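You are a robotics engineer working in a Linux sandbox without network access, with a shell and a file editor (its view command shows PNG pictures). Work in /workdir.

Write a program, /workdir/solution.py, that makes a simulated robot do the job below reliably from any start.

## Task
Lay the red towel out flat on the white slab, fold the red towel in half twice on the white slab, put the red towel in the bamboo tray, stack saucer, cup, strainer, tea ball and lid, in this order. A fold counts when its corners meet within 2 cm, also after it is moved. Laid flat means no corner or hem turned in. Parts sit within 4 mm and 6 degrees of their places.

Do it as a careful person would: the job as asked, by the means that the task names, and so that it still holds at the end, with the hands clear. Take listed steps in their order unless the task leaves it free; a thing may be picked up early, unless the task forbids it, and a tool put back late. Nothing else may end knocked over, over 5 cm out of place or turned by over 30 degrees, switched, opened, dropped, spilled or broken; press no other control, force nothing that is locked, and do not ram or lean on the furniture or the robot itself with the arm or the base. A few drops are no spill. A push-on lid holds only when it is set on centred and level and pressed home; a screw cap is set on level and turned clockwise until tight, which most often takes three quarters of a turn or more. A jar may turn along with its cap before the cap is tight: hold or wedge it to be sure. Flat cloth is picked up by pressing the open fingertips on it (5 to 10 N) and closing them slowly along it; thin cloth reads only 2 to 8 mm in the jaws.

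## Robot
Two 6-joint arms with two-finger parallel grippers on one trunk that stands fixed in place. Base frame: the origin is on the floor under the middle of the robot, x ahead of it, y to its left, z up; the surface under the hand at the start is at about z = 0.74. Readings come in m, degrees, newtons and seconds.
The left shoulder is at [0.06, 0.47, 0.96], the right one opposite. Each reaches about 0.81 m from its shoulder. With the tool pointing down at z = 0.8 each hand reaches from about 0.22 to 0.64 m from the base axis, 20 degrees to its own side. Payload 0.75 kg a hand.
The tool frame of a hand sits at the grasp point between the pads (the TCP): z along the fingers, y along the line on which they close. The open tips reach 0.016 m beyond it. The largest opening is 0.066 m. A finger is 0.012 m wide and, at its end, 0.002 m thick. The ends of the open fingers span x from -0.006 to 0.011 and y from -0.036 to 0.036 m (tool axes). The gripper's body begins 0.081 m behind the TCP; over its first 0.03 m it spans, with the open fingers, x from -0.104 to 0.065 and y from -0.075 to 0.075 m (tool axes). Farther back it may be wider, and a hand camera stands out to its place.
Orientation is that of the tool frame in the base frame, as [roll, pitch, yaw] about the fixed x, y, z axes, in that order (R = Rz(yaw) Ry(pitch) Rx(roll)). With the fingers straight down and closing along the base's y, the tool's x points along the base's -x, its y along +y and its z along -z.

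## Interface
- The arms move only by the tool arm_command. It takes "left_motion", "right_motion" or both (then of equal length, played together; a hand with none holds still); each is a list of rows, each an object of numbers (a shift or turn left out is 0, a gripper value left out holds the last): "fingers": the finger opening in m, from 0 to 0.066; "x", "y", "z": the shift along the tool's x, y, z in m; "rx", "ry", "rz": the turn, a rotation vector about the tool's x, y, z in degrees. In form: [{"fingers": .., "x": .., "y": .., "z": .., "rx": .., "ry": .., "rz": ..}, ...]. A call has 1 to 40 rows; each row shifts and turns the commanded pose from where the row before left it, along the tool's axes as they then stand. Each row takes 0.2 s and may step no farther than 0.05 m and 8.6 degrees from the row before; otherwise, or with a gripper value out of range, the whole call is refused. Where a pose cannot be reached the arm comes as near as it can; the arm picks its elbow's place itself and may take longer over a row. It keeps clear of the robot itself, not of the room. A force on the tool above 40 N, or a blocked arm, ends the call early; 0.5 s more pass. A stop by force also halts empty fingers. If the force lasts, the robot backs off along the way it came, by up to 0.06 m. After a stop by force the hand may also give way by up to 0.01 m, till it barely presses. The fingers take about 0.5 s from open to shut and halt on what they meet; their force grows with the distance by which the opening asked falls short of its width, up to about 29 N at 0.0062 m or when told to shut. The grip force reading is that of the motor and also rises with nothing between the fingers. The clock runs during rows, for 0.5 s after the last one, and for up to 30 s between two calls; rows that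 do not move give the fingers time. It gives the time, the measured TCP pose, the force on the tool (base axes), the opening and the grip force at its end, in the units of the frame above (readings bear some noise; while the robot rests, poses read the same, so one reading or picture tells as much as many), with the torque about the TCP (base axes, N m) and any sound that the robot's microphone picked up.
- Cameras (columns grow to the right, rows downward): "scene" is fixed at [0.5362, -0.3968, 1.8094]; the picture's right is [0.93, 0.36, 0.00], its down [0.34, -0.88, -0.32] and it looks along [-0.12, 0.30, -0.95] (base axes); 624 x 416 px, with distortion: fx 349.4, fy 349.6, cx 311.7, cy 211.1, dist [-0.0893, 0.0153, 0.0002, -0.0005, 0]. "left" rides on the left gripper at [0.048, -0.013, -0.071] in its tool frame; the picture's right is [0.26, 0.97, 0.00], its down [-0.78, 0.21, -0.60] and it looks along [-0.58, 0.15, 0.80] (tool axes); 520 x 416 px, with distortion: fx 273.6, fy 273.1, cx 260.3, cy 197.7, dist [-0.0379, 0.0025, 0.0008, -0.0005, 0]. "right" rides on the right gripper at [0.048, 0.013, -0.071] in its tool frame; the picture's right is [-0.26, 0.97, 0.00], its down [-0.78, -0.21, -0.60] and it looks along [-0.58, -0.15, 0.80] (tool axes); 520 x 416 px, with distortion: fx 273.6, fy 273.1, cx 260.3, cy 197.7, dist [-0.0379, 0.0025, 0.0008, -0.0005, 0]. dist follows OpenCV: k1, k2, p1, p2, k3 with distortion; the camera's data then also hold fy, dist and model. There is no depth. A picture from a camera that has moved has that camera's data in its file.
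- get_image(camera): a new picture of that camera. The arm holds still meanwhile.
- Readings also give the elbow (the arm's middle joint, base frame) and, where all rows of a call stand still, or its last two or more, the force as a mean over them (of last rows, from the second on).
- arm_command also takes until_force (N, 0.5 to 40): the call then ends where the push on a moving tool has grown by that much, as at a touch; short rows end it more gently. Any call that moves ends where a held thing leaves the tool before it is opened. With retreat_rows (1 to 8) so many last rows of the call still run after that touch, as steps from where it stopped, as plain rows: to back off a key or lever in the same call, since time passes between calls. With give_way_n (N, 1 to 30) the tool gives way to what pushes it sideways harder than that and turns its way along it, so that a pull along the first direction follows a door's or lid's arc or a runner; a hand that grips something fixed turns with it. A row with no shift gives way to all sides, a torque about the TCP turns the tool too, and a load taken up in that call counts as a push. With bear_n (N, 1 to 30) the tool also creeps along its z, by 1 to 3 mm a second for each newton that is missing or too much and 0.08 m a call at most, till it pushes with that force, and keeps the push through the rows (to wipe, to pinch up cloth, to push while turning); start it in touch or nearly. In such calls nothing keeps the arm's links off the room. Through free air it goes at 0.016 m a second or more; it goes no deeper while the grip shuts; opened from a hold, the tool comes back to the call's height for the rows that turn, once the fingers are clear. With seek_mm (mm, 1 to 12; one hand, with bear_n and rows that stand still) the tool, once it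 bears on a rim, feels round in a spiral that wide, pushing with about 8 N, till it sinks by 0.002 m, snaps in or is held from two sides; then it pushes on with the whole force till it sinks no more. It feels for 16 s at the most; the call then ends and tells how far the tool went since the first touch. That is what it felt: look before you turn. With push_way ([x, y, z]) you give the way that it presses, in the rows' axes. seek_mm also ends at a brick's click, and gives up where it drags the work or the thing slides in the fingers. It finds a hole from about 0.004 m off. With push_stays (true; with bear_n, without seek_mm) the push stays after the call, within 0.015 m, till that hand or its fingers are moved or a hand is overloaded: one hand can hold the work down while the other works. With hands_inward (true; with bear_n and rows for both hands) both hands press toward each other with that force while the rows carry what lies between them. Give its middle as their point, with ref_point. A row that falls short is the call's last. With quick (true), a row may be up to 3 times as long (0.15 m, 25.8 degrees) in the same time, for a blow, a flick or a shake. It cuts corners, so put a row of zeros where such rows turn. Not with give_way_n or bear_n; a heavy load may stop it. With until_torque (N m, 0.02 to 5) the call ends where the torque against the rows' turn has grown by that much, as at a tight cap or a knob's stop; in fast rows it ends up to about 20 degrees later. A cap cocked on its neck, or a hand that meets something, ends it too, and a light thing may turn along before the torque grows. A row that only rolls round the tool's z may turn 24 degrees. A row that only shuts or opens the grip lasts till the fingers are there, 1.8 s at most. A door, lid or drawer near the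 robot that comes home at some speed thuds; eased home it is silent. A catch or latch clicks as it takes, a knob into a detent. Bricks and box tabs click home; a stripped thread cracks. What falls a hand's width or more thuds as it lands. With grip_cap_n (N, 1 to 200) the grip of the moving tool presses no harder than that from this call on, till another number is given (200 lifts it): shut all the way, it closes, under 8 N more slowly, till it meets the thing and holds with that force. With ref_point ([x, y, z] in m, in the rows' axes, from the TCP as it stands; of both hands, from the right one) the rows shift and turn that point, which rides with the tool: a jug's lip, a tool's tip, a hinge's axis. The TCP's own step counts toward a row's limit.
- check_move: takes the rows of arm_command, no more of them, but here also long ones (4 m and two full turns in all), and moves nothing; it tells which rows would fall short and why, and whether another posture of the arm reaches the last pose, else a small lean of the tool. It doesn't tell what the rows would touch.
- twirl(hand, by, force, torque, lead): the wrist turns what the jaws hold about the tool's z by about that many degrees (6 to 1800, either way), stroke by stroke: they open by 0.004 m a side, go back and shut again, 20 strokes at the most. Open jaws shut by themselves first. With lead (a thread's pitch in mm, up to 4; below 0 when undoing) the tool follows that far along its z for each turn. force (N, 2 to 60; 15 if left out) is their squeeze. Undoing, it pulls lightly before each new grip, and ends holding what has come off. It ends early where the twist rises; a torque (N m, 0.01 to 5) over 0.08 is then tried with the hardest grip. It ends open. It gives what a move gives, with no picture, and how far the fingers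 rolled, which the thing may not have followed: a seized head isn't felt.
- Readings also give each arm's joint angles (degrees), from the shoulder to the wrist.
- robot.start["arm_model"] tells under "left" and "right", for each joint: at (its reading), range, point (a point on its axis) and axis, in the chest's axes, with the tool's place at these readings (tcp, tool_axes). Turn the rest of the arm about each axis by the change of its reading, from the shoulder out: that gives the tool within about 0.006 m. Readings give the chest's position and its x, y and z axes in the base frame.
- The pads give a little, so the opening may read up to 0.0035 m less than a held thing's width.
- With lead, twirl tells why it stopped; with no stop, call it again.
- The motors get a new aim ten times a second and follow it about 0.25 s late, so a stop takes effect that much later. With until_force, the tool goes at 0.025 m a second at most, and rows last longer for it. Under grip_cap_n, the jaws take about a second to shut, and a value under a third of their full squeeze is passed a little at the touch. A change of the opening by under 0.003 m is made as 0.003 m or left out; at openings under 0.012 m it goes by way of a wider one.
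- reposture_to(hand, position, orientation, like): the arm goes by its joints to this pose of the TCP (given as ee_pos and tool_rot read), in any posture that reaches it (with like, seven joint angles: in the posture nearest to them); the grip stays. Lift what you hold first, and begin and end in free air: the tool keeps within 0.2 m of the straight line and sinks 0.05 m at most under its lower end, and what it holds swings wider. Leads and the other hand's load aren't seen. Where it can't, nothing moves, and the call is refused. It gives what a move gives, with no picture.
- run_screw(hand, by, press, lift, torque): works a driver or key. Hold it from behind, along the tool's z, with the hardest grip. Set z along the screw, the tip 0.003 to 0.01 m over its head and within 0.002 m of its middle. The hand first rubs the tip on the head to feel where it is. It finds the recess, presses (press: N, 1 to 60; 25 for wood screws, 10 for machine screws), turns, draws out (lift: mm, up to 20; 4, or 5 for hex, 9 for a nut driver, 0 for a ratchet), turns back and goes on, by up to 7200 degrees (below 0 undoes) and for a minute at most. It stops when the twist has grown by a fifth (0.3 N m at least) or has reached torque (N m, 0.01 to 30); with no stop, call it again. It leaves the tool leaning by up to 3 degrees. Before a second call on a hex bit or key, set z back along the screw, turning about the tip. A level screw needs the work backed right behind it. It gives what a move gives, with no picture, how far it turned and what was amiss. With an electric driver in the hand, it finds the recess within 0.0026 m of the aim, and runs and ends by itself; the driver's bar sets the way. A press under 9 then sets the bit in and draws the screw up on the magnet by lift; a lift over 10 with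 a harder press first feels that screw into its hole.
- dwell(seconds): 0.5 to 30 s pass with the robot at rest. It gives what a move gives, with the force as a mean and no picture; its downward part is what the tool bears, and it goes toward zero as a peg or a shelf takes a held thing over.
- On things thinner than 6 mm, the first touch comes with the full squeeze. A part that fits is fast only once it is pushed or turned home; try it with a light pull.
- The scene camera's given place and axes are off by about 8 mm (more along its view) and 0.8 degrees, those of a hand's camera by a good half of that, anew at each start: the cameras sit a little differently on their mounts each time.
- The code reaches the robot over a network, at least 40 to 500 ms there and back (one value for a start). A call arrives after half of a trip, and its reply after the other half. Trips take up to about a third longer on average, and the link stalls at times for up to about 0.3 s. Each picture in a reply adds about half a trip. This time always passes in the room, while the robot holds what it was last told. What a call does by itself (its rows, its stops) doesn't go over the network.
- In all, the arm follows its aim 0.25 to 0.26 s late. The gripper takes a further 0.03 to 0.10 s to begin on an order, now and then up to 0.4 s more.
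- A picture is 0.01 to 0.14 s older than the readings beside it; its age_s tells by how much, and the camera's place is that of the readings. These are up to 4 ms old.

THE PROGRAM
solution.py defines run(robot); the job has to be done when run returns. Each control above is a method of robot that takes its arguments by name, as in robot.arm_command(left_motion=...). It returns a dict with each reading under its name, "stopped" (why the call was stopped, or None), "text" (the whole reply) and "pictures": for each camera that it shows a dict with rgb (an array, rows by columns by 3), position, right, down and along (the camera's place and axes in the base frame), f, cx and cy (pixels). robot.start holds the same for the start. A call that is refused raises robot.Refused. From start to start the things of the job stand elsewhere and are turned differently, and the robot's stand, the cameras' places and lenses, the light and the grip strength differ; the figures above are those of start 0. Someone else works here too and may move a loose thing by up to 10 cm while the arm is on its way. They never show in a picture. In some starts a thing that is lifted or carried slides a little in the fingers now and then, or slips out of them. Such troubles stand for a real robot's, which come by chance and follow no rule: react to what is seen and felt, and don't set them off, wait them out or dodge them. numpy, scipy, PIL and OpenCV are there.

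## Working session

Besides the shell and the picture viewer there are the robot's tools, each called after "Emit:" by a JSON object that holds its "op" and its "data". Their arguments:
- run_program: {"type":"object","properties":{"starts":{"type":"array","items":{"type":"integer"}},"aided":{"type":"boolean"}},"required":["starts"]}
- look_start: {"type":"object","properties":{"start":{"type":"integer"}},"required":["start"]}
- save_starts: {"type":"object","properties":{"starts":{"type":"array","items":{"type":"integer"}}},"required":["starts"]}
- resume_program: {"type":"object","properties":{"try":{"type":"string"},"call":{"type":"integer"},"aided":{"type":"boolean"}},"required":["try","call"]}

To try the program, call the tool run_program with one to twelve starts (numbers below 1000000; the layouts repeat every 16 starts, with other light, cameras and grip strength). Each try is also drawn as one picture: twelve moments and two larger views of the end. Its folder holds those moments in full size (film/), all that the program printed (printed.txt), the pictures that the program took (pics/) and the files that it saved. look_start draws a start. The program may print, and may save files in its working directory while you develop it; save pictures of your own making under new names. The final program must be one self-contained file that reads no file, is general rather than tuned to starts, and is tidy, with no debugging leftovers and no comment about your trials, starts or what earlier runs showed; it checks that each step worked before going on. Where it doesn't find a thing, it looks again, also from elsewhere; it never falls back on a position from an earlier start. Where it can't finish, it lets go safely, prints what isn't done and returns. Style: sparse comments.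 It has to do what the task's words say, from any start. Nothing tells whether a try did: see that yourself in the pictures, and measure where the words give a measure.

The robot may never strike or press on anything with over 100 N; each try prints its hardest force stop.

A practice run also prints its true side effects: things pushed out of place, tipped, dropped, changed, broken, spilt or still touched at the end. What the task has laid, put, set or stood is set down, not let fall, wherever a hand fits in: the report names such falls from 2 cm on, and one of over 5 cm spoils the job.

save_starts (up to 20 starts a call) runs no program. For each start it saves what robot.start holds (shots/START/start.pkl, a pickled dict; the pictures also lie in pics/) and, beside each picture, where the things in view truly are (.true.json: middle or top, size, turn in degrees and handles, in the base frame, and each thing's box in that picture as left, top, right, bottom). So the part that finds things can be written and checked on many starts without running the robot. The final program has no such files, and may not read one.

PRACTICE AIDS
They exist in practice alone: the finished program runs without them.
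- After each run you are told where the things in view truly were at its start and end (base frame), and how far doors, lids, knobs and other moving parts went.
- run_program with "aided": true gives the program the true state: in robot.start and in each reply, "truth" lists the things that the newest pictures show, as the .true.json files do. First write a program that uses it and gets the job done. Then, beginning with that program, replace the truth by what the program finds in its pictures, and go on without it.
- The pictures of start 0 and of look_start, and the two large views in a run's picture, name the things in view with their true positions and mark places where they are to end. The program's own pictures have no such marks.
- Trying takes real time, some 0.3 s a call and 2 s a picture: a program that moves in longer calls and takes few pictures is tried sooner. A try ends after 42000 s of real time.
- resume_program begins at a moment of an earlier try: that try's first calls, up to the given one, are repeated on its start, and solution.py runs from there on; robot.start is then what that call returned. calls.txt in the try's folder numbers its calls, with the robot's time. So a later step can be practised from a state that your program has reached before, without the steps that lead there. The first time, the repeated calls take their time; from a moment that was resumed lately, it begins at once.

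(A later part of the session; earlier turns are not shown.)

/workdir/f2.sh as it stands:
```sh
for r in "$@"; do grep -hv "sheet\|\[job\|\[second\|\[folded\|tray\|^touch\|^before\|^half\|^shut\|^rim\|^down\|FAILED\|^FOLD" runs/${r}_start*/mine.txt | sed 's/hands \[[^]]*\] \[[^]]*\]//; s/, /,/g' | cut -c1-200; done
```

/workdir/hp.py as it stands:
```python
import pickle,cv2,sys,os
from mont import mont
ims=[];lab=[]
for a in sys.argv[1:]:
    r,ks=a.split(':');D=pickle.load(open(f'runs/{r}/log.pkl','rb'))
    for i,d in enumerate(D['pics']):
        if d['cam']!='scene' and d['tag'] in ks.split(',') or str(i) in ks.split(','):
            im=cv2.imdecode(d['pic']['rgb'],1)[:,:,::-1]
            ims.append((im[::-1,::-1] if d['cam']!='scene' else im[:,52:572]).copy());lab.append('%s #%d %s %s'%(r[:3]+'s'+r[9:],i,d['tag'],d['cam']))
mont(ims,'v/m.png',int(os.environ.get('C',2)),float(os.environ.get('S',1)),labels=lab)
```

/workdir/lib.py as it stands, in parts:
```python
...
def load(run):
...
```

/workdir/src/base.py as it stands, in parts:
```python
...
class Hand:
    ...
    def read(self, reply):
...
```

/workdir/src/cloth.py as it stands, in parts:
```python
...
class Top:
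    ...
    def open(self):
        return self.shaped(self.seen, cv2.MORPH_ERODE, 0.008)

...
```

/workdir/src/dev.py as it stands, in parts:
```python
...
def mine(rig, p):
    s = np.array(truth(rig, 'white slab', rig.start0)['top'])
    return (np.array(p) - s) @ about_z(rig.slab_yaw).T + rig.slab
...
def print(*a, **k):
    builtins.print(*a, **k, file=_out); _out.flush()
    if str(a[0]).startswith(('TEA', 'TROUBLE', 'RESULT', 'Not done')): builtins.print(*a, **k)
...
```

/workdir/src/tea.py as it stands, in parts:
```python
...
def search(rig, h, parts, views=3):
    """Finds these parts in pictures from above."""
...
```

```bash
cd /workdir; cat > p5.py <<'E'
import sys,glob,re,numpy as np
for pat in sys.argv[1:]:
  for f in sorted(glob.glob(f'runs/{pat}_start*/mine.txt')):
    L=open(f).read().split('\n'); pl=None
    for i,l in enumerate(L):
        if l.startswith('pinched'): last=l.split()[-2:]
        if l.startswith('spun'):
            j=next((k for k in range(i,len(L)) if L[k].startswith('pinched')),None)
            if not j: continue
            g=lambda l:np.array(eval(re.search(r'(\[\[.*?\]\])',l)[1]))
            fl=[x for x in L[:i] if x.startswith('flat t')][-1]; top=[k for k in range(4) if g(fl)[k,0]<0]; c=g(l); p=g(L[j])
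            o=[next(k for k in range(4) if (k in top)==t and (c[k,0]>0)==fr) for t,fr in ((1,1),(0,1),(1,0),(0,0))]
            d=(abs(c[:,0])-abs(p[:,0]))[o]
            dn=[re.search(r'\[(.*?)\]',x)[1].split() for x in L[i:j] if x.startswith('   down')]
            dr=[x for x in L[i:j] if 'drifted' in x][0]; dr=re.findall(r'\(([\d.]+), np.float64\(([-\d.]+)\), array\(\[(.*?)\]',dr)
            res=next((x for x in L[j:] if x.startswith(('laid','flat t'))),'')
            print(f[5:8],f[14:16],'pleat',[int(float(v)*1e4) for v in last],'dx %2d %2d'%(c[o[0],0]-c[o[1],0],c[o[2],0]-c[o[3],0]),'gathered F %2d %2d R %2d %2d'%tuple(d),'x',[round(float(v[0])) for v in dn],'drift',[(round(float(a)*1e3),round(float(b)),round(float(v.split(',')[0])),round(float(v.split(',')[1]))) for a,b,v in dr],'gap',[int(float(v)*1e4) for v in L[j].split()[-2:]],res.split('all')[1].split()[0] if res.startswith('laid') else '-')
E
python3 p5.py 172 173 | sed 's/, /,/g'; C=4 S=0.75 python3 hp.py "173_start90:half shut" "173_start84:half shut" "173_start89:half shut" "173_start87:half shut"
```

```text
172 67 pleat [20,20] dx  3  3 gathered F 17 17 R 24 22 x [1,-1] drift [(13,8,-3,-5),(13,12,1,-4)] gap [23,32] -
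172 67 pleat [20,20] dx  0  6 gathered F 17 17 R 40 32 x [1,-2] drift [(12,6,-4,-4),(12,9,3,1)] gap [28,42] 28
172 68 pleat [22,22] dx  5  2 gathered F 18 19 R 24 24 x [0,-5] drift [(13,5,-3,-4),(13,10,0,-1)] gap [35,35] 23
172 69 pleat [22,22] dx -4 -3 gathered F 17 17 R 21 21 x [1,-3] drift [(13,7,3,-6),(13,8,2,-1)] gap [28,36] 18
172 70 pleat [20,20] dx 16  3 gathered F 18 18 R 24 23 x [1,-3] drift [(13,6,0,-3),(13,12,0,0)] gap [26,26] -
172 72 pleat [23,21] dx -4 -1 gathered F 19 19 R 21 21 x [-1,-4] drift [(13,9,-2,-4),(12,9,0,-3)] gap [37,44] 21
172 73 pleat [22,22] dx  5  5 gathered F 20 19 R 30 30 x [1,-6] drift [(14,6,-2,-2),(14,6,-1,1)] gap [41,25] -
172 74 pleat [21,21] dx  1  2 gathered F 22 21 R 15 15 x [0,-3] drift [(14,10,-3,-5),(13,9,2,2)] gap [28,32] 117
172 74 pleat [21,21] dx  4  6 gathered F 15 14 R 22 23 x [0,0] drift [(13,8,-4,-3),(13,13,4,0)] gap [28,38] 30
172 75 pleat [22,20] dx  0  2 gathered F 16 17 R 24 23 x [0,-4] drift [(14,10,-1,-4),(13,9,-1,0)] gap [38,45] 14
172 76 pleat [20,20] dx  5  4 gathered F 18 16 R 27 26 x [3,1] drift [(13,4,1,-4),(13,15,4,2)] gap [36,43] 16
172 77 pleat [22,22] dx -6 -4 gathered F 20 21 R 23 22 x [-1,-2] drift [(12,9,-2,-4),(13,9,1,-4)] gap [28,41] 32
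172 78 pleat [20,20] dx -5  0 gathered F 16 16 R 24 24 x [1,-3] drift [(14,10,-2,-4),(14,11,4,0)] gap [40,40] 19
172 79 pleat [21,21] dx -3  1 gathered F 18 18 R 18 19 x [-2,-2] drift [(13,8,-2,-4),(14,11,1,-3)] gap [32,40] 25
173 80 pleat [20,20] dx -1 -1 gathered F 20 21 R 22 22 x [-2,-1] drift [(13,9,-4,-3),(14,10,5,0)] gap [31,36] 12
173 81 pleat [21,21] dx  3  5 gathered F 20 20 R 30 25 x [-2,-1] drift [(14,6,-2,-3),(14,10,0,-1)] gap [31,34] 56
173 81 pleat [22,21] dx  2  2 gathered F 20 18 R 33 33 x [-1,-1] drift [(13,10,-5,-2),(14,9,2,-4)] gap [20,30] -
173 81 pleat [21,20] dx  2  5 gathered F 15 15 R 26 26 x [1,-2] drift [(14,7,-2,-7),(14,7,5,-5)] gap [35,62] -
173 82 pleat [22,22] dx  0  4 gathered F 16 15 R 21 21 x [0,-3] drift [(14,7,-1,-6),(14,11,2,-2)] gap [34,47] 16
173 83 pleat [23,21] dx -2  3 gathered F 17 18 R 18 19 x [0,-1] drift [(14,6,-3,-6),(12,7,3,0)] gap [30,35] 20
173 84 pleat [22,19] dx  2 -1 gathered F 15 14 R 24 24 x [1,-2] drift [(14,7,0,-5),(14,10,3,-4)] gap [19,63] -
173 84 pleat [22,22] dx -3  4 gathered F 18 18 R 21 22 x [1,-2] drift [(13,9,0,-6),(14,8,0,-3)] gap [26,37] -
173 85 pleat [22,22] dx -3 -15 gathered F 19 19 R 19 19 x [-1,-5] drift [(14,9,-4,-6),(13,8,-2,2)] gap [30,22] -
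173 85 pleat [22,22] dx  0  2 gathered F 20 19 R 25 25 x [0,-1] drift [(13,8,-1,-4),(13,10,3,0)] gap [30,41] 12
173 86 pleat [22,22] dx  0  5 gathered F 20 21 R 24 24 x [0,-1] drift [(14,6,-2,-7),(14,11,1,0)] gap [28,34] -
173 86 pleat [19,19] dx -5  3 gathered F 19 20 R 19 19 x [-1,-1] drift [(14,9,-1,-2),(13,14,2,0)] gap [37,25] 25
173 87 pleat [21,21] dx  3  2 gathered F 19 18 R 21 22 x [1,-1] drift [(13,9,-2,-4),(15,11,1,-3)] gap [34,52] 13
173 88 pleat [21,19] dx  0  4 gathered F 17 16 R 28 27 x [0,-1] drift [(14,9,0,-2),(13,11,2,-2)] gap [32,40] 16
173 89 pleat [22,20] dx  8  5 gathered F 22 21 R 20 19 x [-1,0] drift [(14,7,-3,-4),(14,12,1,0)] gap [23,28] -
173 90 pleat [22,22] dx  4  8 gathered F 14 12 R 15 15 x [0,-4] drift [(12,10,-4,-4),(15,11,0,-1)] gap [19,16] -
173 90 pleat [22,22] dx  0  7 gathered F 27 22 R 20 21 x [-1,0] drift [(13,6,-5,-5),(15,9,4,-4)] gap [19,30] -
173 91 pleat [21,23] dx -3 -1 gathered F 15 13 R 23 21 x [1,-4] drift [(13,6,1,-5),(14,9,0,1)] gap [28,32] 43
```

View /workdir/v/m.png

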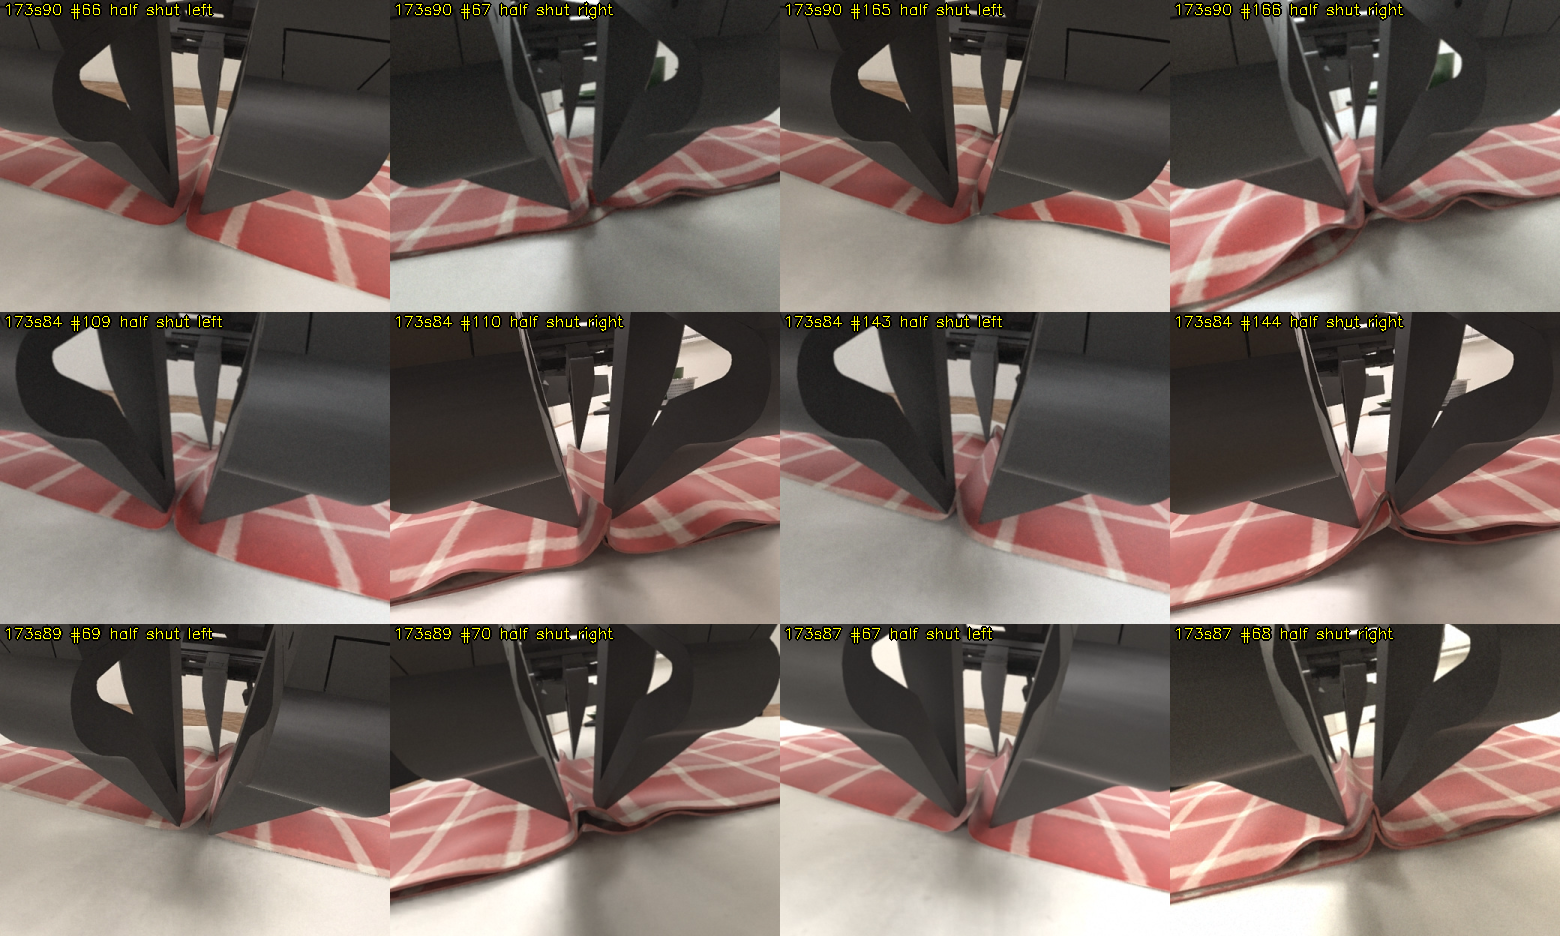

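```bash
cd /workdir && grep -A16 '^cup' runs/173_start84/mine.txt | cut -c1-190; echo; grep -B7 -A3 '!! call' runs/173_start88/mine.txt | cut -c1-230; grep -h '!!' runs/173_start*/mine.txt | cut -c1-110 | head -20; grep -B3 -A1 'send' runs/173_start8[49]/mine.txt | cut -c20-220; python3 - <<'E'
import pickle
D=pickle.load(open('/workdir/runs/173_start84/log.pkl','rb'))
for i,d in enumerate(D['pics']):
    if 1050<d['clock']<1125:
        t={x['name']:x for x in d['truth'] or []}.get('green tea cup')
        print(i,d['tag'],d['clock'],t and (t['centre'],t['tilt']))
E
```

```text
cup 1069.6
   at grip [-0.9 -0.6  0.1] tilt 0 gap 0.0588 20.0
   SLIP 0.0237 [0.3015 0.3624 0.8339]
   see cup [0.3076 0.3517 0.7569] tilt 21 support 0.07 T[-88.7 -43.6   6.7] t88
   spot cup [(array([0.4481, 0.3945, 0.7511]), 0.33524107933044434)]
   see cup [0.4389 0.4036 0.7512] tilt 0 support 0.05 T[32.3  2.9  3.1] t88
   spot cup [(array([0.4021, 0.4485, 0.7411]), 0.2598162293434143)]
   spot cup [(array([0.372 , 0.358 , 0.7411]), 0.25947242975234985)]
   see cup [0.3694 0.3456 0.741 ] tilt 0 support 0.12 T[-37.2 -55.   -7.1] t88
   spot cup [(array([0.348 , 0.406 , 0.7411]), 0.34213149547576904)]
   see cup [0.3574 0.4024 0.741 ] tilt 0 support 0.09 T[-49.1   1.8  -7. ] t88
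   spot cup [(array([0.366 , 0.364 , 0.7411]), 0.3291938900947571)]
   spot cup [(array([0.37  , 0.356 , 0.7411]), 0.25713837146759033)]
   see cup [0.3685 0.3454 0.7411] tilt 0 support 0.10 T[-38.1 -55.3  -6.9] t88
   spot cup [(array([0.344 , 0.41  , 0.7411]), 0.30521276593208313)]
   see cup [0.3362 0.407  0.7411] tilt 0 support 0.09 T[-70.4   6.4  -7. ] t88
   spot cup [(array([0.336 , 0.416 , 0.7411]), 0.3185473084449768)]
--
cup 1156.4
   see cup [0.3843 0.4329 0.751 ] tilt 0 support 0.16 T[-22.3  32.3   2.9] t88
   spot cup [(array([0.368 , 0.368 , 0.7511]), 0.35312125086784363)]
   see cup [0.3684 0.3717 0.7512] tilt 0 support 0.09 T[-38.2 -28.9   3.1] t88
   spot cup [(array([0.348 , 0.406 , 0.7411]), 0.3088749349117279)]
   spot cup [(array([0.394 , 0.432 , 0.7411]), 0.2525113821029663)]
   see cup [0.3989 0.4365 0.741 ] tilt 0 support 0.13 T[-7.6 35.8 -7.1] t88
   spot cup [(array([0.402 , 0.366 , 0.7511]), 0.271516352891922)]
   see cup [0.4037 0.3709 0.7511] tilt 0 support 0.07 T[ -2.9 -29.8   3. ] t88
   spot cup [(array([0.398 , 0.434 , 0.7511]), 0.27973830699920654)]
   spot cup [(array([0.374 , 0.358 , 0.7411]), 0.24873626232147217)]
   see cup [0.3699 0.3449 0.741 ] tilt 0 support 0.11 T[-36.6 -55.8  -7.1] t88
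   spot cup [(array([0.348 , 0.406 , 0.7411]), 0.3367806375026703)]
   see cup [0.3588 0.4038 0.741 ] tilt 0 support 0.10 T[-47.8   3.2  -7.1] t88
   spot cup [(array([0.366 , 0.364 , 0.7411]), 0.31964245438575745)]
FAILED Trouble('the cup was not found') ['stack 2289', 'stack 2198', 'locate 2092'] 1206.0
cup 1228.0
   see cup [0.3727 0.343  0.7411] tilt 0 support 0.08 T[-33.9 -57.6  -7. ] t88
   spot cup [(array([0.348 , 0.406 , 0.7411]), 0.34043335914611816)]
   see cup [0.3585 0.4026 0.7411] tilt 0 support 0.10 T[-48.   2.  -7.] t88
   spot cup [(array([0.366 , 0.364 , 0.7411]), 0.3148963153362274)]
   spot cup [(array([0.37  , 0.358 , 0.7411]), 0.264550119638443)]
   see cup [0.3678 0.3467 0.741 ] tilt 0 support 0.08 T[-38.7 -54.   -7.1] t88
   spot cup [(array([0.344 , 0.41  , 0.7411]), 0.32180386781692505)]
   see cup [0.3459 0.419  0.7426] tilt 16 support 0.11 T[-63.2  27.   -6.7] t88
   spot cup [(array([0.366 , 0.368 , 0.7411]), 0.3175881803035736)]
   spot cup [(array([0.374 , 0.356 , 0.7411]), 0.2505505084991455)]
   see cup [0.369  0.3448 0.741 ] tilt 0 support 0.11 T[-37.5 -55.8  -7.1] t88
   spot cup [(array([0.348 , 0.406 , 0.7411]), 0.34025031328201294)]
   see cup [0.3583 0.4028 0.7411] tilt 0 support 0.12 T[-48.3   2.2  -7. ] t88
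   spot cup [(array([0.366 , 0.366 , 0.7411]), 0.3272067904472351)]
FAILED Trouble('the cup was not found') ['stack 2289', 'stack 2198', 'locate 2092'] 1278.4
Not done: stacking the tea things (the cup was not found).

  [smooth #131 t=950] [[394, -178, 29], [428, 91, 13], [591, 94, 1], [554, -290, 1]] open 0.8 top 0.769
   sheet 0.837 yaw -5 [104. 120. 137.  97.] [65. 11. 86.  7.] [ 5. 40.  8.  6.] [39.  1.] 238
  HEM 6
  swept left 2 [1.7 2.4 4.9] [9.8 2.3 0.5]
  [smooth #132 t=967] [[391, -215, 8], [397, 38, 11], [569, 90, 1], [539, -295, 1]] open 0.84 top 0.766
   sheet 0.873 yaw -2 [107. 128. 121.  95.] [76. 34. 69.  8.] [ 5. 71.  5. 16.] [13. 13.] 276
  HEM 1
!! call not played 974.5 stopped in row 2 (right hand): the force on the tool passed its limit at 53 N (the readings are from after the stop); the commanded pose is now the measured one []
  swept left 2 [-1.8  1.2  4. ] [ 3.3 -4.6  2.9]
  [smooth #133 t=983] [[383, -208, 12], [320, 145, 1], [585, 91, 1], [532, -286, 1]] open 0.92 top 0.766
   sheet 0.956 yaw -3 [111. 100. 121.  89.] [ 6. -1. 68. 14.] [ 6. 38.  6.  7.] [ 7. -0.] 273
!! hands 11 mm apart 184.6
!! hands 1 mm apart 789.4
!! hands 4 mm apart 790.7
!! hands 4 mm apart 792.0
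!! hands 4 mm apart 793.0
!! hands 4 mm apart 794.1
!! hands 7 mm apart 795.2
!! hands 8 mm apart 796.3
!! hands 8 mm apart 805.5
!! hands 1 mm apart 806.8
!! hands 1 mm apart 810.3
!! hands 1 mm apart 813.6
!! hands 1 mm apart 815.6
!! hands 1 mm apart 818.9
!! hands 7 mm apart 172.1
!! hands 9 mm apart 177.0
!! hands 10 mm apart 178.8
!! hands 8 mm apart 180.1
!! hands 6 mm apart 289.0
!! hands 9 mm apart 454.3
ne.txt-   sheet 0.848 yaw -12 [89. 81. 93. 95.] [17. 29. 47.  1.] [ 7. 14.  5.  7.] [41.  9.] 232
ne.txt-  HEM 6
ne.txt-!! hands 6 mm apart 289.0
ne.txt:FAILED Trouble('the hands would meet') ['flatten 1562', 'smooth 1523', 'sweep_out 1390', 'sweep 1369', 'go 264', 'send 734', 'send 224'] 289.0
ne.txt-   tray [ 0.3636 -0.5086  0.7591] -93.5 0.92

ne.txt-pinched t=496 pairs 353 358 cross 7 22 all 362 [[-34, -179, 1], [0, 172, 11], [-12, 181, 28], [-28, -176, 3]] hands [-2, -130, 2] [2, 129, 3] 0.004 0.0034
ne.txt-   grip [24.6, 16.7]
ne.txt-!! hands -3 mm apart 500.7
ne.txt:FAILED Trouble('the hands would meet') ['flatten 1556', 'turn_over 1533', 'peel 1112', 'pinch 1070', 'move 1060', 'go 264', 'send 734', 'send 224'] 500.7
ne.txt-   tray [ 0.3569 -0.5112  0.7588] -94.5 0.7
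149 find_tray 1051.4 ([0.408, 0.405, 0.783], 0)
150 search 1057.3 ([0.408, 0.405, 0.783], 0)
151 search 1060.5 ([0.408, 0.405, 0.783], 0)
152 search 1063.7 ([0.408, 0.405, 0.783], 0)
153 inspect 1069.6 ([0.408, 0.405, 0.783], 0)
154 inspect 1072.4 ([0.408, 0.405, 0.783], 0)
155 pick 1074.6 ([0.408, 0.405, 0.783], 0)
156 inspect 1086.9 ([0.409, 0.401, 0.78], 88)
157 inspect 1090.2 ([0.409, 0.401, 0.78], 88)
158 search 1094.4 ([0.409, 0.401, 0.78], 88)
159 search 1097.6 ([0.409, 0.401, 0.78], 88)
160 search 1100.7 ([0.409, 0.401, 0.78], 88)
161 inspect 1104.3 ([0.409, 0.401, 0.78], 88)
162 inspect 1106.9 ([0.409, 0.401, 0.78], 88)
163 search 1110.6 ([0.409, 0.401, 0.78], 88)
164 search 1113.8 ([0.409, 0.401, 0.78], 88)
165 search 1117.0 ([0.409, 0.401, 0.78], 88)
166 search 1121.0 ([0.409, 0.401, 0.78], 88)
```

```bash
cd /workdir && grep -n -E ' 10(7[4-9]|8[0-6])' runs/173_start84/calls.txt | cut -c1-250 | head -20; grep -h -A2 '^cup' runs/1[67]*_start*/mine.txt | grep 'at grip' | awk '{print $(NF-1)"/"$NF}' | tr '\n' ' '; python3 - <<'E'
import pickle,numpy as np
D=pickle.load(open('/workdir/runs/173_start84/log.pkl','rb'))
M=D['moves']
k=[i for i,m in enumerate(M) if abs(m['left']['gap']-0.0237)<1e-4 and abs(m['left']['tip'][0]-0.3015)<1e-3][0]
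for m in M[k-7:k+1]: print(m['left']['tip'].round(4),m['left']['goal'].round(4),m['left']['gap'],m['left']['F'])
E
C=3 python3 hp.py 173_start84:154,155,156
```

```text
578:578 1074.6 s arm_command
579:579 1074.7 s get_image
580:580 1076.8 s arm_command
581:581 1078.3 s arm_command
582:582 1079.4 s arm_command
583:583 1080.6 s arm_command
584:584 1081.5 s arm_command
585:585 1082.8 s arm_command
586:586 1085.4 s arm_command
587:587 1086.9 s arm_command
0.0588/19.1 0.0588/18.8 0.0608/20.0 0.0594/21.2 0.0589/19.5 0.0609/19.5 0.0587/19.3 0.0601/19.0 0.0605/19.6 0.0611/20.0 0.0588/19.6 0.0607/19.7 0.0609/20.5 0.0604/21.8 0.0594/18.7 0.0605/22.9 0.0588/21.7 0.0607/19.5 0.0593/19.0 0.059/19.3 0.0587/22.2 0.0601/24.0 0.0605/19.5 0.0608/19.3 0.0591/23.9 0.0608/21.5 0.0607/17.6 0.0605/19.1 0.0593/21.5 0.0605/22.1 0.0588/19.2 0.0588/19.0 0.0609/19.5 0.0602/19.9 0.0608/19.5 0.0608/19.8 0.0609/19.9 0.0587/19.0 0.0588/18.6 0.0608/21.0 0.0593/20.5 0.0588/20.0 0.0603/20.3 0.0586/21.9 [0.2728 0.3722 0.8877] [0.2727 0.3725 0.8856] 0.0659 [ 3.5 -2.7  0.2]
[0.3949 0.4059 0.883 ] [0.3962 0.4062 0.8871] 0.0659 [-5.5  1.7 -1. ]
[0.3862 0.4093 0.8375] [0.3871 0.409  0.8376] 0.0659 [0.9 0.3 4.1]
[0.3867 0.4093 0.8005] [0.3868 0.4092 0.7997] 0.0659 [0.7 0.1 2.5]
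[0.4082 0.4062 0.7989] [0.4064 0.4055 0.7997] 0.0659 [-6.   1.4  1. ]
[0.4055 0.4049 0.7998] [0.4064 0.4055 0.7997] 0.0659 [ 6.7 -1.4 -3.7]
[0.4074 0.4049 0.8299] [0.4064 0.4055 0.8297] 0.0588 [ 0.6 -1.  -5.7]
[0.3015 0.3624 0.8339] [0.3015 0.3624 0.8339] 0.0237 [-1.5  0.3  0.1]
```

View /workdir/v/m.png

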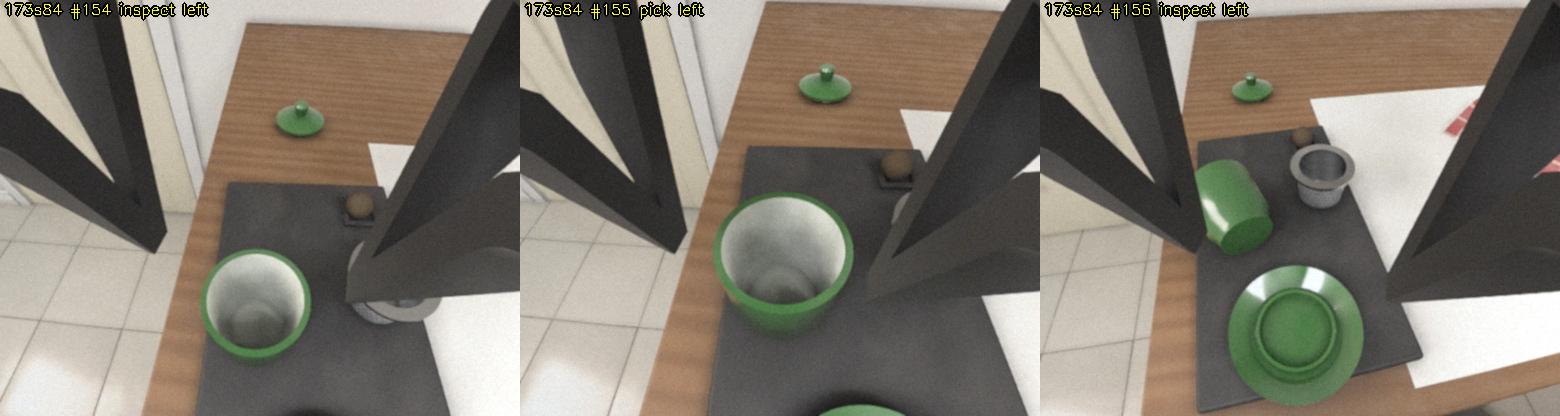

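```bash
cd /workdir && for s in 90 91 85; do echo == $s; grep -E '^   angles|^  HEM|^FLAT|^TURN|^   iron' runs/173_start$s/mine.txt | sed 's/^   iron.*/ iron/; s/\.0//g; s/, /,/g; s/^ *//' | sed -E 's/angles \[([0-9]+),([0-9]+),([0-9]+),([0-9]+)\] \[\[[-0-9]+,[-0-9]+,([-0-9]+)\],\[[-0-9]+,[-0-9]+,([-0-9]+)\],\[[-0-9]+,[-0-9]+,([-0-9]+)\],\[[-0-9]+,[-0-9]+,([-0-9]+)\]\]/(\1z\5 \2z\6 \3z\7 \4z\8)/' | tr '\n' ' '; echo; done
```

```text
== 90
HEM 1 (93z9 119z0 89z0 89z3) iron (96z10 102z0 93z0 89z3) iron (105z7 98z0 92z0 100z0) HEM 1 (105z8 94z0 92z0 98z0) iron (105z8 93z0 93z0 97z0) iron (106z7 93z0 91z0 106z0) FLAT 0.98 0.75 331.2 (101z11 180z6 180z2 100z5) TURN HEM 6 HEM 1 (100z13 94z0 101z0 91z7) iron (103z13 98z0 104z0 91z6) HEM 2 (103z13 98z0 104z0 93z7) iron (103z13 98z0 100z0 93z7) HEM 2 (101z13 97z0 98z0 93z7) iron (103z13 96z0 95z0 93z6) HEM 1 (100z13 100z0 95z0 93z6) iron (102z13 101z0 103z0 93z6) HEM 2 (103z13 98z0 99z0 89z6) iron (103z13 99z0 97z0 91z6) (103z13 180z0 180z0 91z6) TURN HEM 6 HEM 2 (89z11 97z0 88z0 98z0) iron (89z11 97z0 92z0 101z0) iron (98z6 99z0 90z0 108z0) (97z6 95z0 91z0 102z0) FLAT 1 0.755 931.3 
== 91
HEM 6 HEM 6 HEM 1 HEM 6 HEM 2 HEM 1 HEM 0 (120z0 180z0 180z3 91z0) TURN HEM 6 HEM 6 HEM 1 (102z0 105z18 90z1 97z2) iron (103z0 103z15 94z2 94z3) iron (98z0 107z15 90z2 94z2) (98z0 108z18 92z2 93z2) (99z0 107z19 92z2 95z2) FLAT 1 0.76 642.4 HEM 1 (90z5 55z5 89z4 94z0) iron (91z5 57z0 93z0 96z0) HEM 2 (90z5 48z0 93z0 96z0) iron (91z5 45z0 96z0 96z0) HEM 1 HEM 2 (88z5 52z0 94z0 96z0) iron (90z5 58z0 98z0 95z0) HEM 2 (88z5 54z1 97z0 96z0) iron (91z5 51z0 96z0 96z0) HEM 2 (88z5 61z0 94z0 95z0) iron (88z5 60z0 100z0 96z0) HEM 1 
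== 85
HEM 6 HEM 1 (100z0 129z18 98z7 101z0) iron (95z0 106z12 93z0 101z0) iron (92z0 121z12 98z0 99z0) (95z0 117z12 95z0 97z0) FLAT 1 0.753 328.5 (107z0 180z-3 180z-3 98z0) TURN HEM 6 HEM 2 HEM 2 HEM 3 HEM 2 HEM 3 HEM 3 (130z0 180z15 180z0 96z0) TURN HEM 6 HEM 6 HEM 2 (91z0 104z11 96z0 96z0) iron (93z0 135z11 92z0 96z0) iron (93z0 133z10 102z0 96z0) iron (93z0 133z11 98z0 97z0) HEM 1 (92z0 109z8 98z0 97z0) iron (93z0 111z8 97z0 96z0) iron (91z0 111z8 96z0 98z0) iron (93z0 112z8 96z0 95z0) iron (90z0 114z8 97z0 98z0) (89z0 110z8 97z0 100z0) FLAT 1 0.752 979.8 
```

```bash
cd /workdir && wc -l src/{base,cam,calib,cloth,dev,towel,ridge,flat,tray,fold,parts,tea,main,e62}.py && cat src/fold.py src/main.py src/e62.py
```

```text
   302 src/base.py
   118 src/cam.py
   119 src/calib.py
   163 src/cloth.py
   172 src/dev.py
   155 src/towel.py
   143 src/ridge.py
   396 src/flat.py
    74 src/tray.py
    86 src/fold.py
   181 src/parts.py
   313 src/tea.py
    57 src/main.py
    20 src/e62.py
  2299 total


# ---------------------------------------------------------------- folding

ASLANT = -50.0      # heading of the strip for the second fold
TOWARD = -95.0      # heading in which the packet is drawn into the tray


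def folded(rig, top, size, yaw):
    """The towel as it lies, if it has this size all along its sides."""
    sheet = Sheet(top, size, yaw)
    least, most = {STRIP: ([[-0.0045], [-0.001]], [[0.0105], [0.014]]), PACKET: ([[-0.01], [-0.005]], [[0.011], [0.0135]])}[size]
    good = np.all((sheet.excess + rig.leeway > least) & (sheet.excess - rig.leeway < most))
    print('CHECK', good, (sheet.excess * 1000).round().astype(int).tolist()); t = layers(rig, 'FOLD', sheet.middle, sheet.yaw, False) #D
    if not good:
        raise Slip
    return sheet


def first_fold(rig, corners):
    """Pinches the towel up at the middles of its short edges and lays it down toward the robot. Gives the strip and the pleat's thickness."""
    ridge = across(rig, corners[:2].mean(0), corners[2:].mean(0))
    layers(rig, 'flat', ridge.middle, ridge.yaw) #D
    ridge.take()
    pleat = min(rig.left.gap, rig.right.gap, 0.0024)
    ridge.hang(0.125, 30)
    ridge.lay([0.355, ridge.middle[1]], 180.0, 0.12, (45, 30, 25, ROLL))
    ridge.release()
    return folded(rig, stand_back(rig, 0.005), STRIP, 0.0), pleat


def second_fold(rig, strip, pleat):
    """Turns the strip till both hands can pinch it up across its middle, and lays it down with the fold left standing."""
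    centre = at([near_hem(rig) + 0.165, -0.097], rig.table)
    for _ in range(3):
        if abs(strip.yaw - ASLANT) > 4 or dist(strip.middle, centre) > 0.02:
            strip = turn_strip(rig, strip, centre, ASLANT)
    layers(rig, 'spun', strip.middle, strip.yaw - 90, False) #D
    ridge = Ridge(rig, strip.middle, strip.yaw - 90, {rig.left: 0.015 - SHORT / 4, rig.right: SHORT / 4 - 0.024}, 32)
    ridge.pinch(0.045, 0.005, drift=True)
    if not all(1.3 * pleat < h.gap < 0.0061 for h in rig.hands):
        ridge.spread(0.045, 0.005)
        raise Slip
    ridge.tighten(0.003)
    ridge.tools = {h: tool(90 * h.side, 36) for h in rig.hands}
    ridge.lead([(0, 0.035, 0)])
    ridge.show('raised', [rig.right]) #D
    ridge.hang(0.178, 28)
    ridge.middle, ridge.yaw = at([0.35, min(-0.01, rig.border - 0.2)], rig.table), -172.0
    ridge.lead([(-0.15, 0.225, 0), (-0.02, 0.225, -35)], 0.02)      # bent to and fro, the layers hang close together
    ridge.lay(ridge.middle, ridge.yaw, 0.188, (50, 31, 18, 4), 0.011)
    ridge.show('laid', []) #D
    ridge.wheel((0.12, 0.064), -112.0, 0.014)
    ridge.show('steered', []) #D
    ridge.move([(gap / 2, 0.014, 0, gap) for gap in (0.012, 0.03, 0.05)] + [(0.025, 0.08, 0, 0.05)], step=0.012, free=False)
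    ridge.show('freed', [rig.right]) #D
    folded(rig, stand_back(rig, 0.005), PACKET, ridge.yaw)
    return ridge


def stow(rig, ridge):
    """Takes the packet by its raised fold and draws it into the tray over the near rim."""
    centre, yaw = find_tray(rig)
    ridge = Ridge(rig, ridge.middle - 0.006 * direction(ridge.yaw), ridge.yaw, {rig.right: 0.0})
    path = [astride(0.8 * gap, 0.004, gap) for gap in np.linspace(0.048, 0.012, 6)]
    for _ in range(3):
        ridge.move([astride(0.046, height, 0.048) for height in (0.07, 0.015)])
        rig.settle([rig.right], 0.002)
        ridge.move([astride(0.046, 0.004, 0.048)], step=0.005, free=False)
        ridge.show('before') #D
        ridge.move(path, step=0.006, free=False)
        ridge.move([astride(0.002, 0.006, 0)] * 2, free=False)
        ridge.show('shut'); print('   grip', rig.right.grip) #D
        if holds(rig.right):
            break
        ridge.middle = ridge.middle - 0.006 * direction(ridge.yaw)
    squeeze(rig, [rig.right])
    ridge.steer(centre - 0.2 * direction(yaw), yaw, (0.02, 0.035, 0.05, 0.05), ROLL)
    ridge.show('entry') #D
    ridge.middle = centre
    ridge.lead([(-0.04, 0.05, ROLL), (0.02, 0.04, ROLL), (0.08, 0.014, ROLL)])
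    ridge.show('down') #D
    ridge.middle = centre + 0.08 * direction(yaw) + 0.008 * UP
    ridge.release()
    rig.go({rig.right: (*carry(rig.right, centre + [-0.08, 0.035, 0.25], -22, 0), OPEN)}, rest=1)
    folded(rig, with_towel(Top(rig.look(rig.right), centre + 0.012 * UP, 0.2, 0.001)), PACKET, yaw)


# ---------------------------------------------------------------- the job

def put_towel_away(rig):
    """Lays the towel flat, folds and stows it, and starts over whenever a step has not come out well."""
    was_flat = False
    for attempt in range(16):
        if rig.last['clock'] > LIMIT: break #D
        folded_before, was_flat, rig.leeway = was_flat, False, 0.0003 * attempt
        try:
            slide_tray(rig, aside(rig), 0.025)
            corners = flatten(rig, folded_before or attempt % 3 == 2)
            t = truth(rig, reply=rig.seen); print('FLAT', t and t['lies_open'], t and t['top_z'], rig.last['clock']) #D
            was_flat = True
            return stow(rig, second_fold(rig, *first_fold(rig, corners)))
        except (Slip, Trouble):
            failed(rig) #D
            put_down(rig)
    raise Trouble('it did not come out neatly folded')


def return_tray(rig):
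    if rig.tray_home:
        slide_tray(rig, rig.tray_home, 0.012)
        layers(rig, 'RESULT', *rig.tray_home, False) #D
    park(rig, [rig.right])


def let_go_safely(rig):
    try:
        if rig.left.load:
            set_down(rig, rig.left, rig.left.load[0].home)
        put_down(rig)
    except (Slip, Trouble):
        rig.left.load = None
        rig.fingers(rig.hands, OPEN)


def run(robot):
    rig = Rig(robot)
    rig = RIG #D
    steps = [(survey, 4, 'finding the slab, and with it the whole job'), (put_towel_away, 1, 'folding the towel into the tray'),
             (return_tray, 3, 'putting the tray back'), (stack, 3, 'stacking the tea things'), (park, 1, 'clearing the hands')]
    for step, tries, what in steps:
        for _ in range(tries):
            try:
                step(rig)
                break
            except (Slip, Trouble) as trouble:
                failed(rig) #D
                reason = str(trouble) or 'something slipped'
                let_go_safely(rig)
        else:
            print(f'Not done: {what} ({reason}).')
            if step is survey:
                return

LIMIT, HARD, TEA = 1000, 1250, 1100
class Stop(BaseException): pass
_sb = stand_back
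def stand_back(rig, *a):
    if rig.last['clock'] > HARD and not a: raise Stop
    return _sb(rig, *a)
_stack = stack
def stack(rig):
    if rig.last['clock'] < TEA or CUP.home is not None: _stack(rig)
_run = run
def run(robot):
    global RIG
    dog = threading.Timer(6000, lambda: (save(start=robot.start, start0=rig.start0, state=keep(rig)), os._exit(3))); dog.daemon = True; dog.start()
    rig = RIG = Rig(robot); rig.start0 = robot.start
    try:
        _run(robot); rig.look(None, 'end')
        if robot.start.get('truth') and LID.placed: tea_report(rig)
    except Stop: print('STOP')
    finally: save(start=robot.start, start0=rig.start0, state=keep(rig))
```

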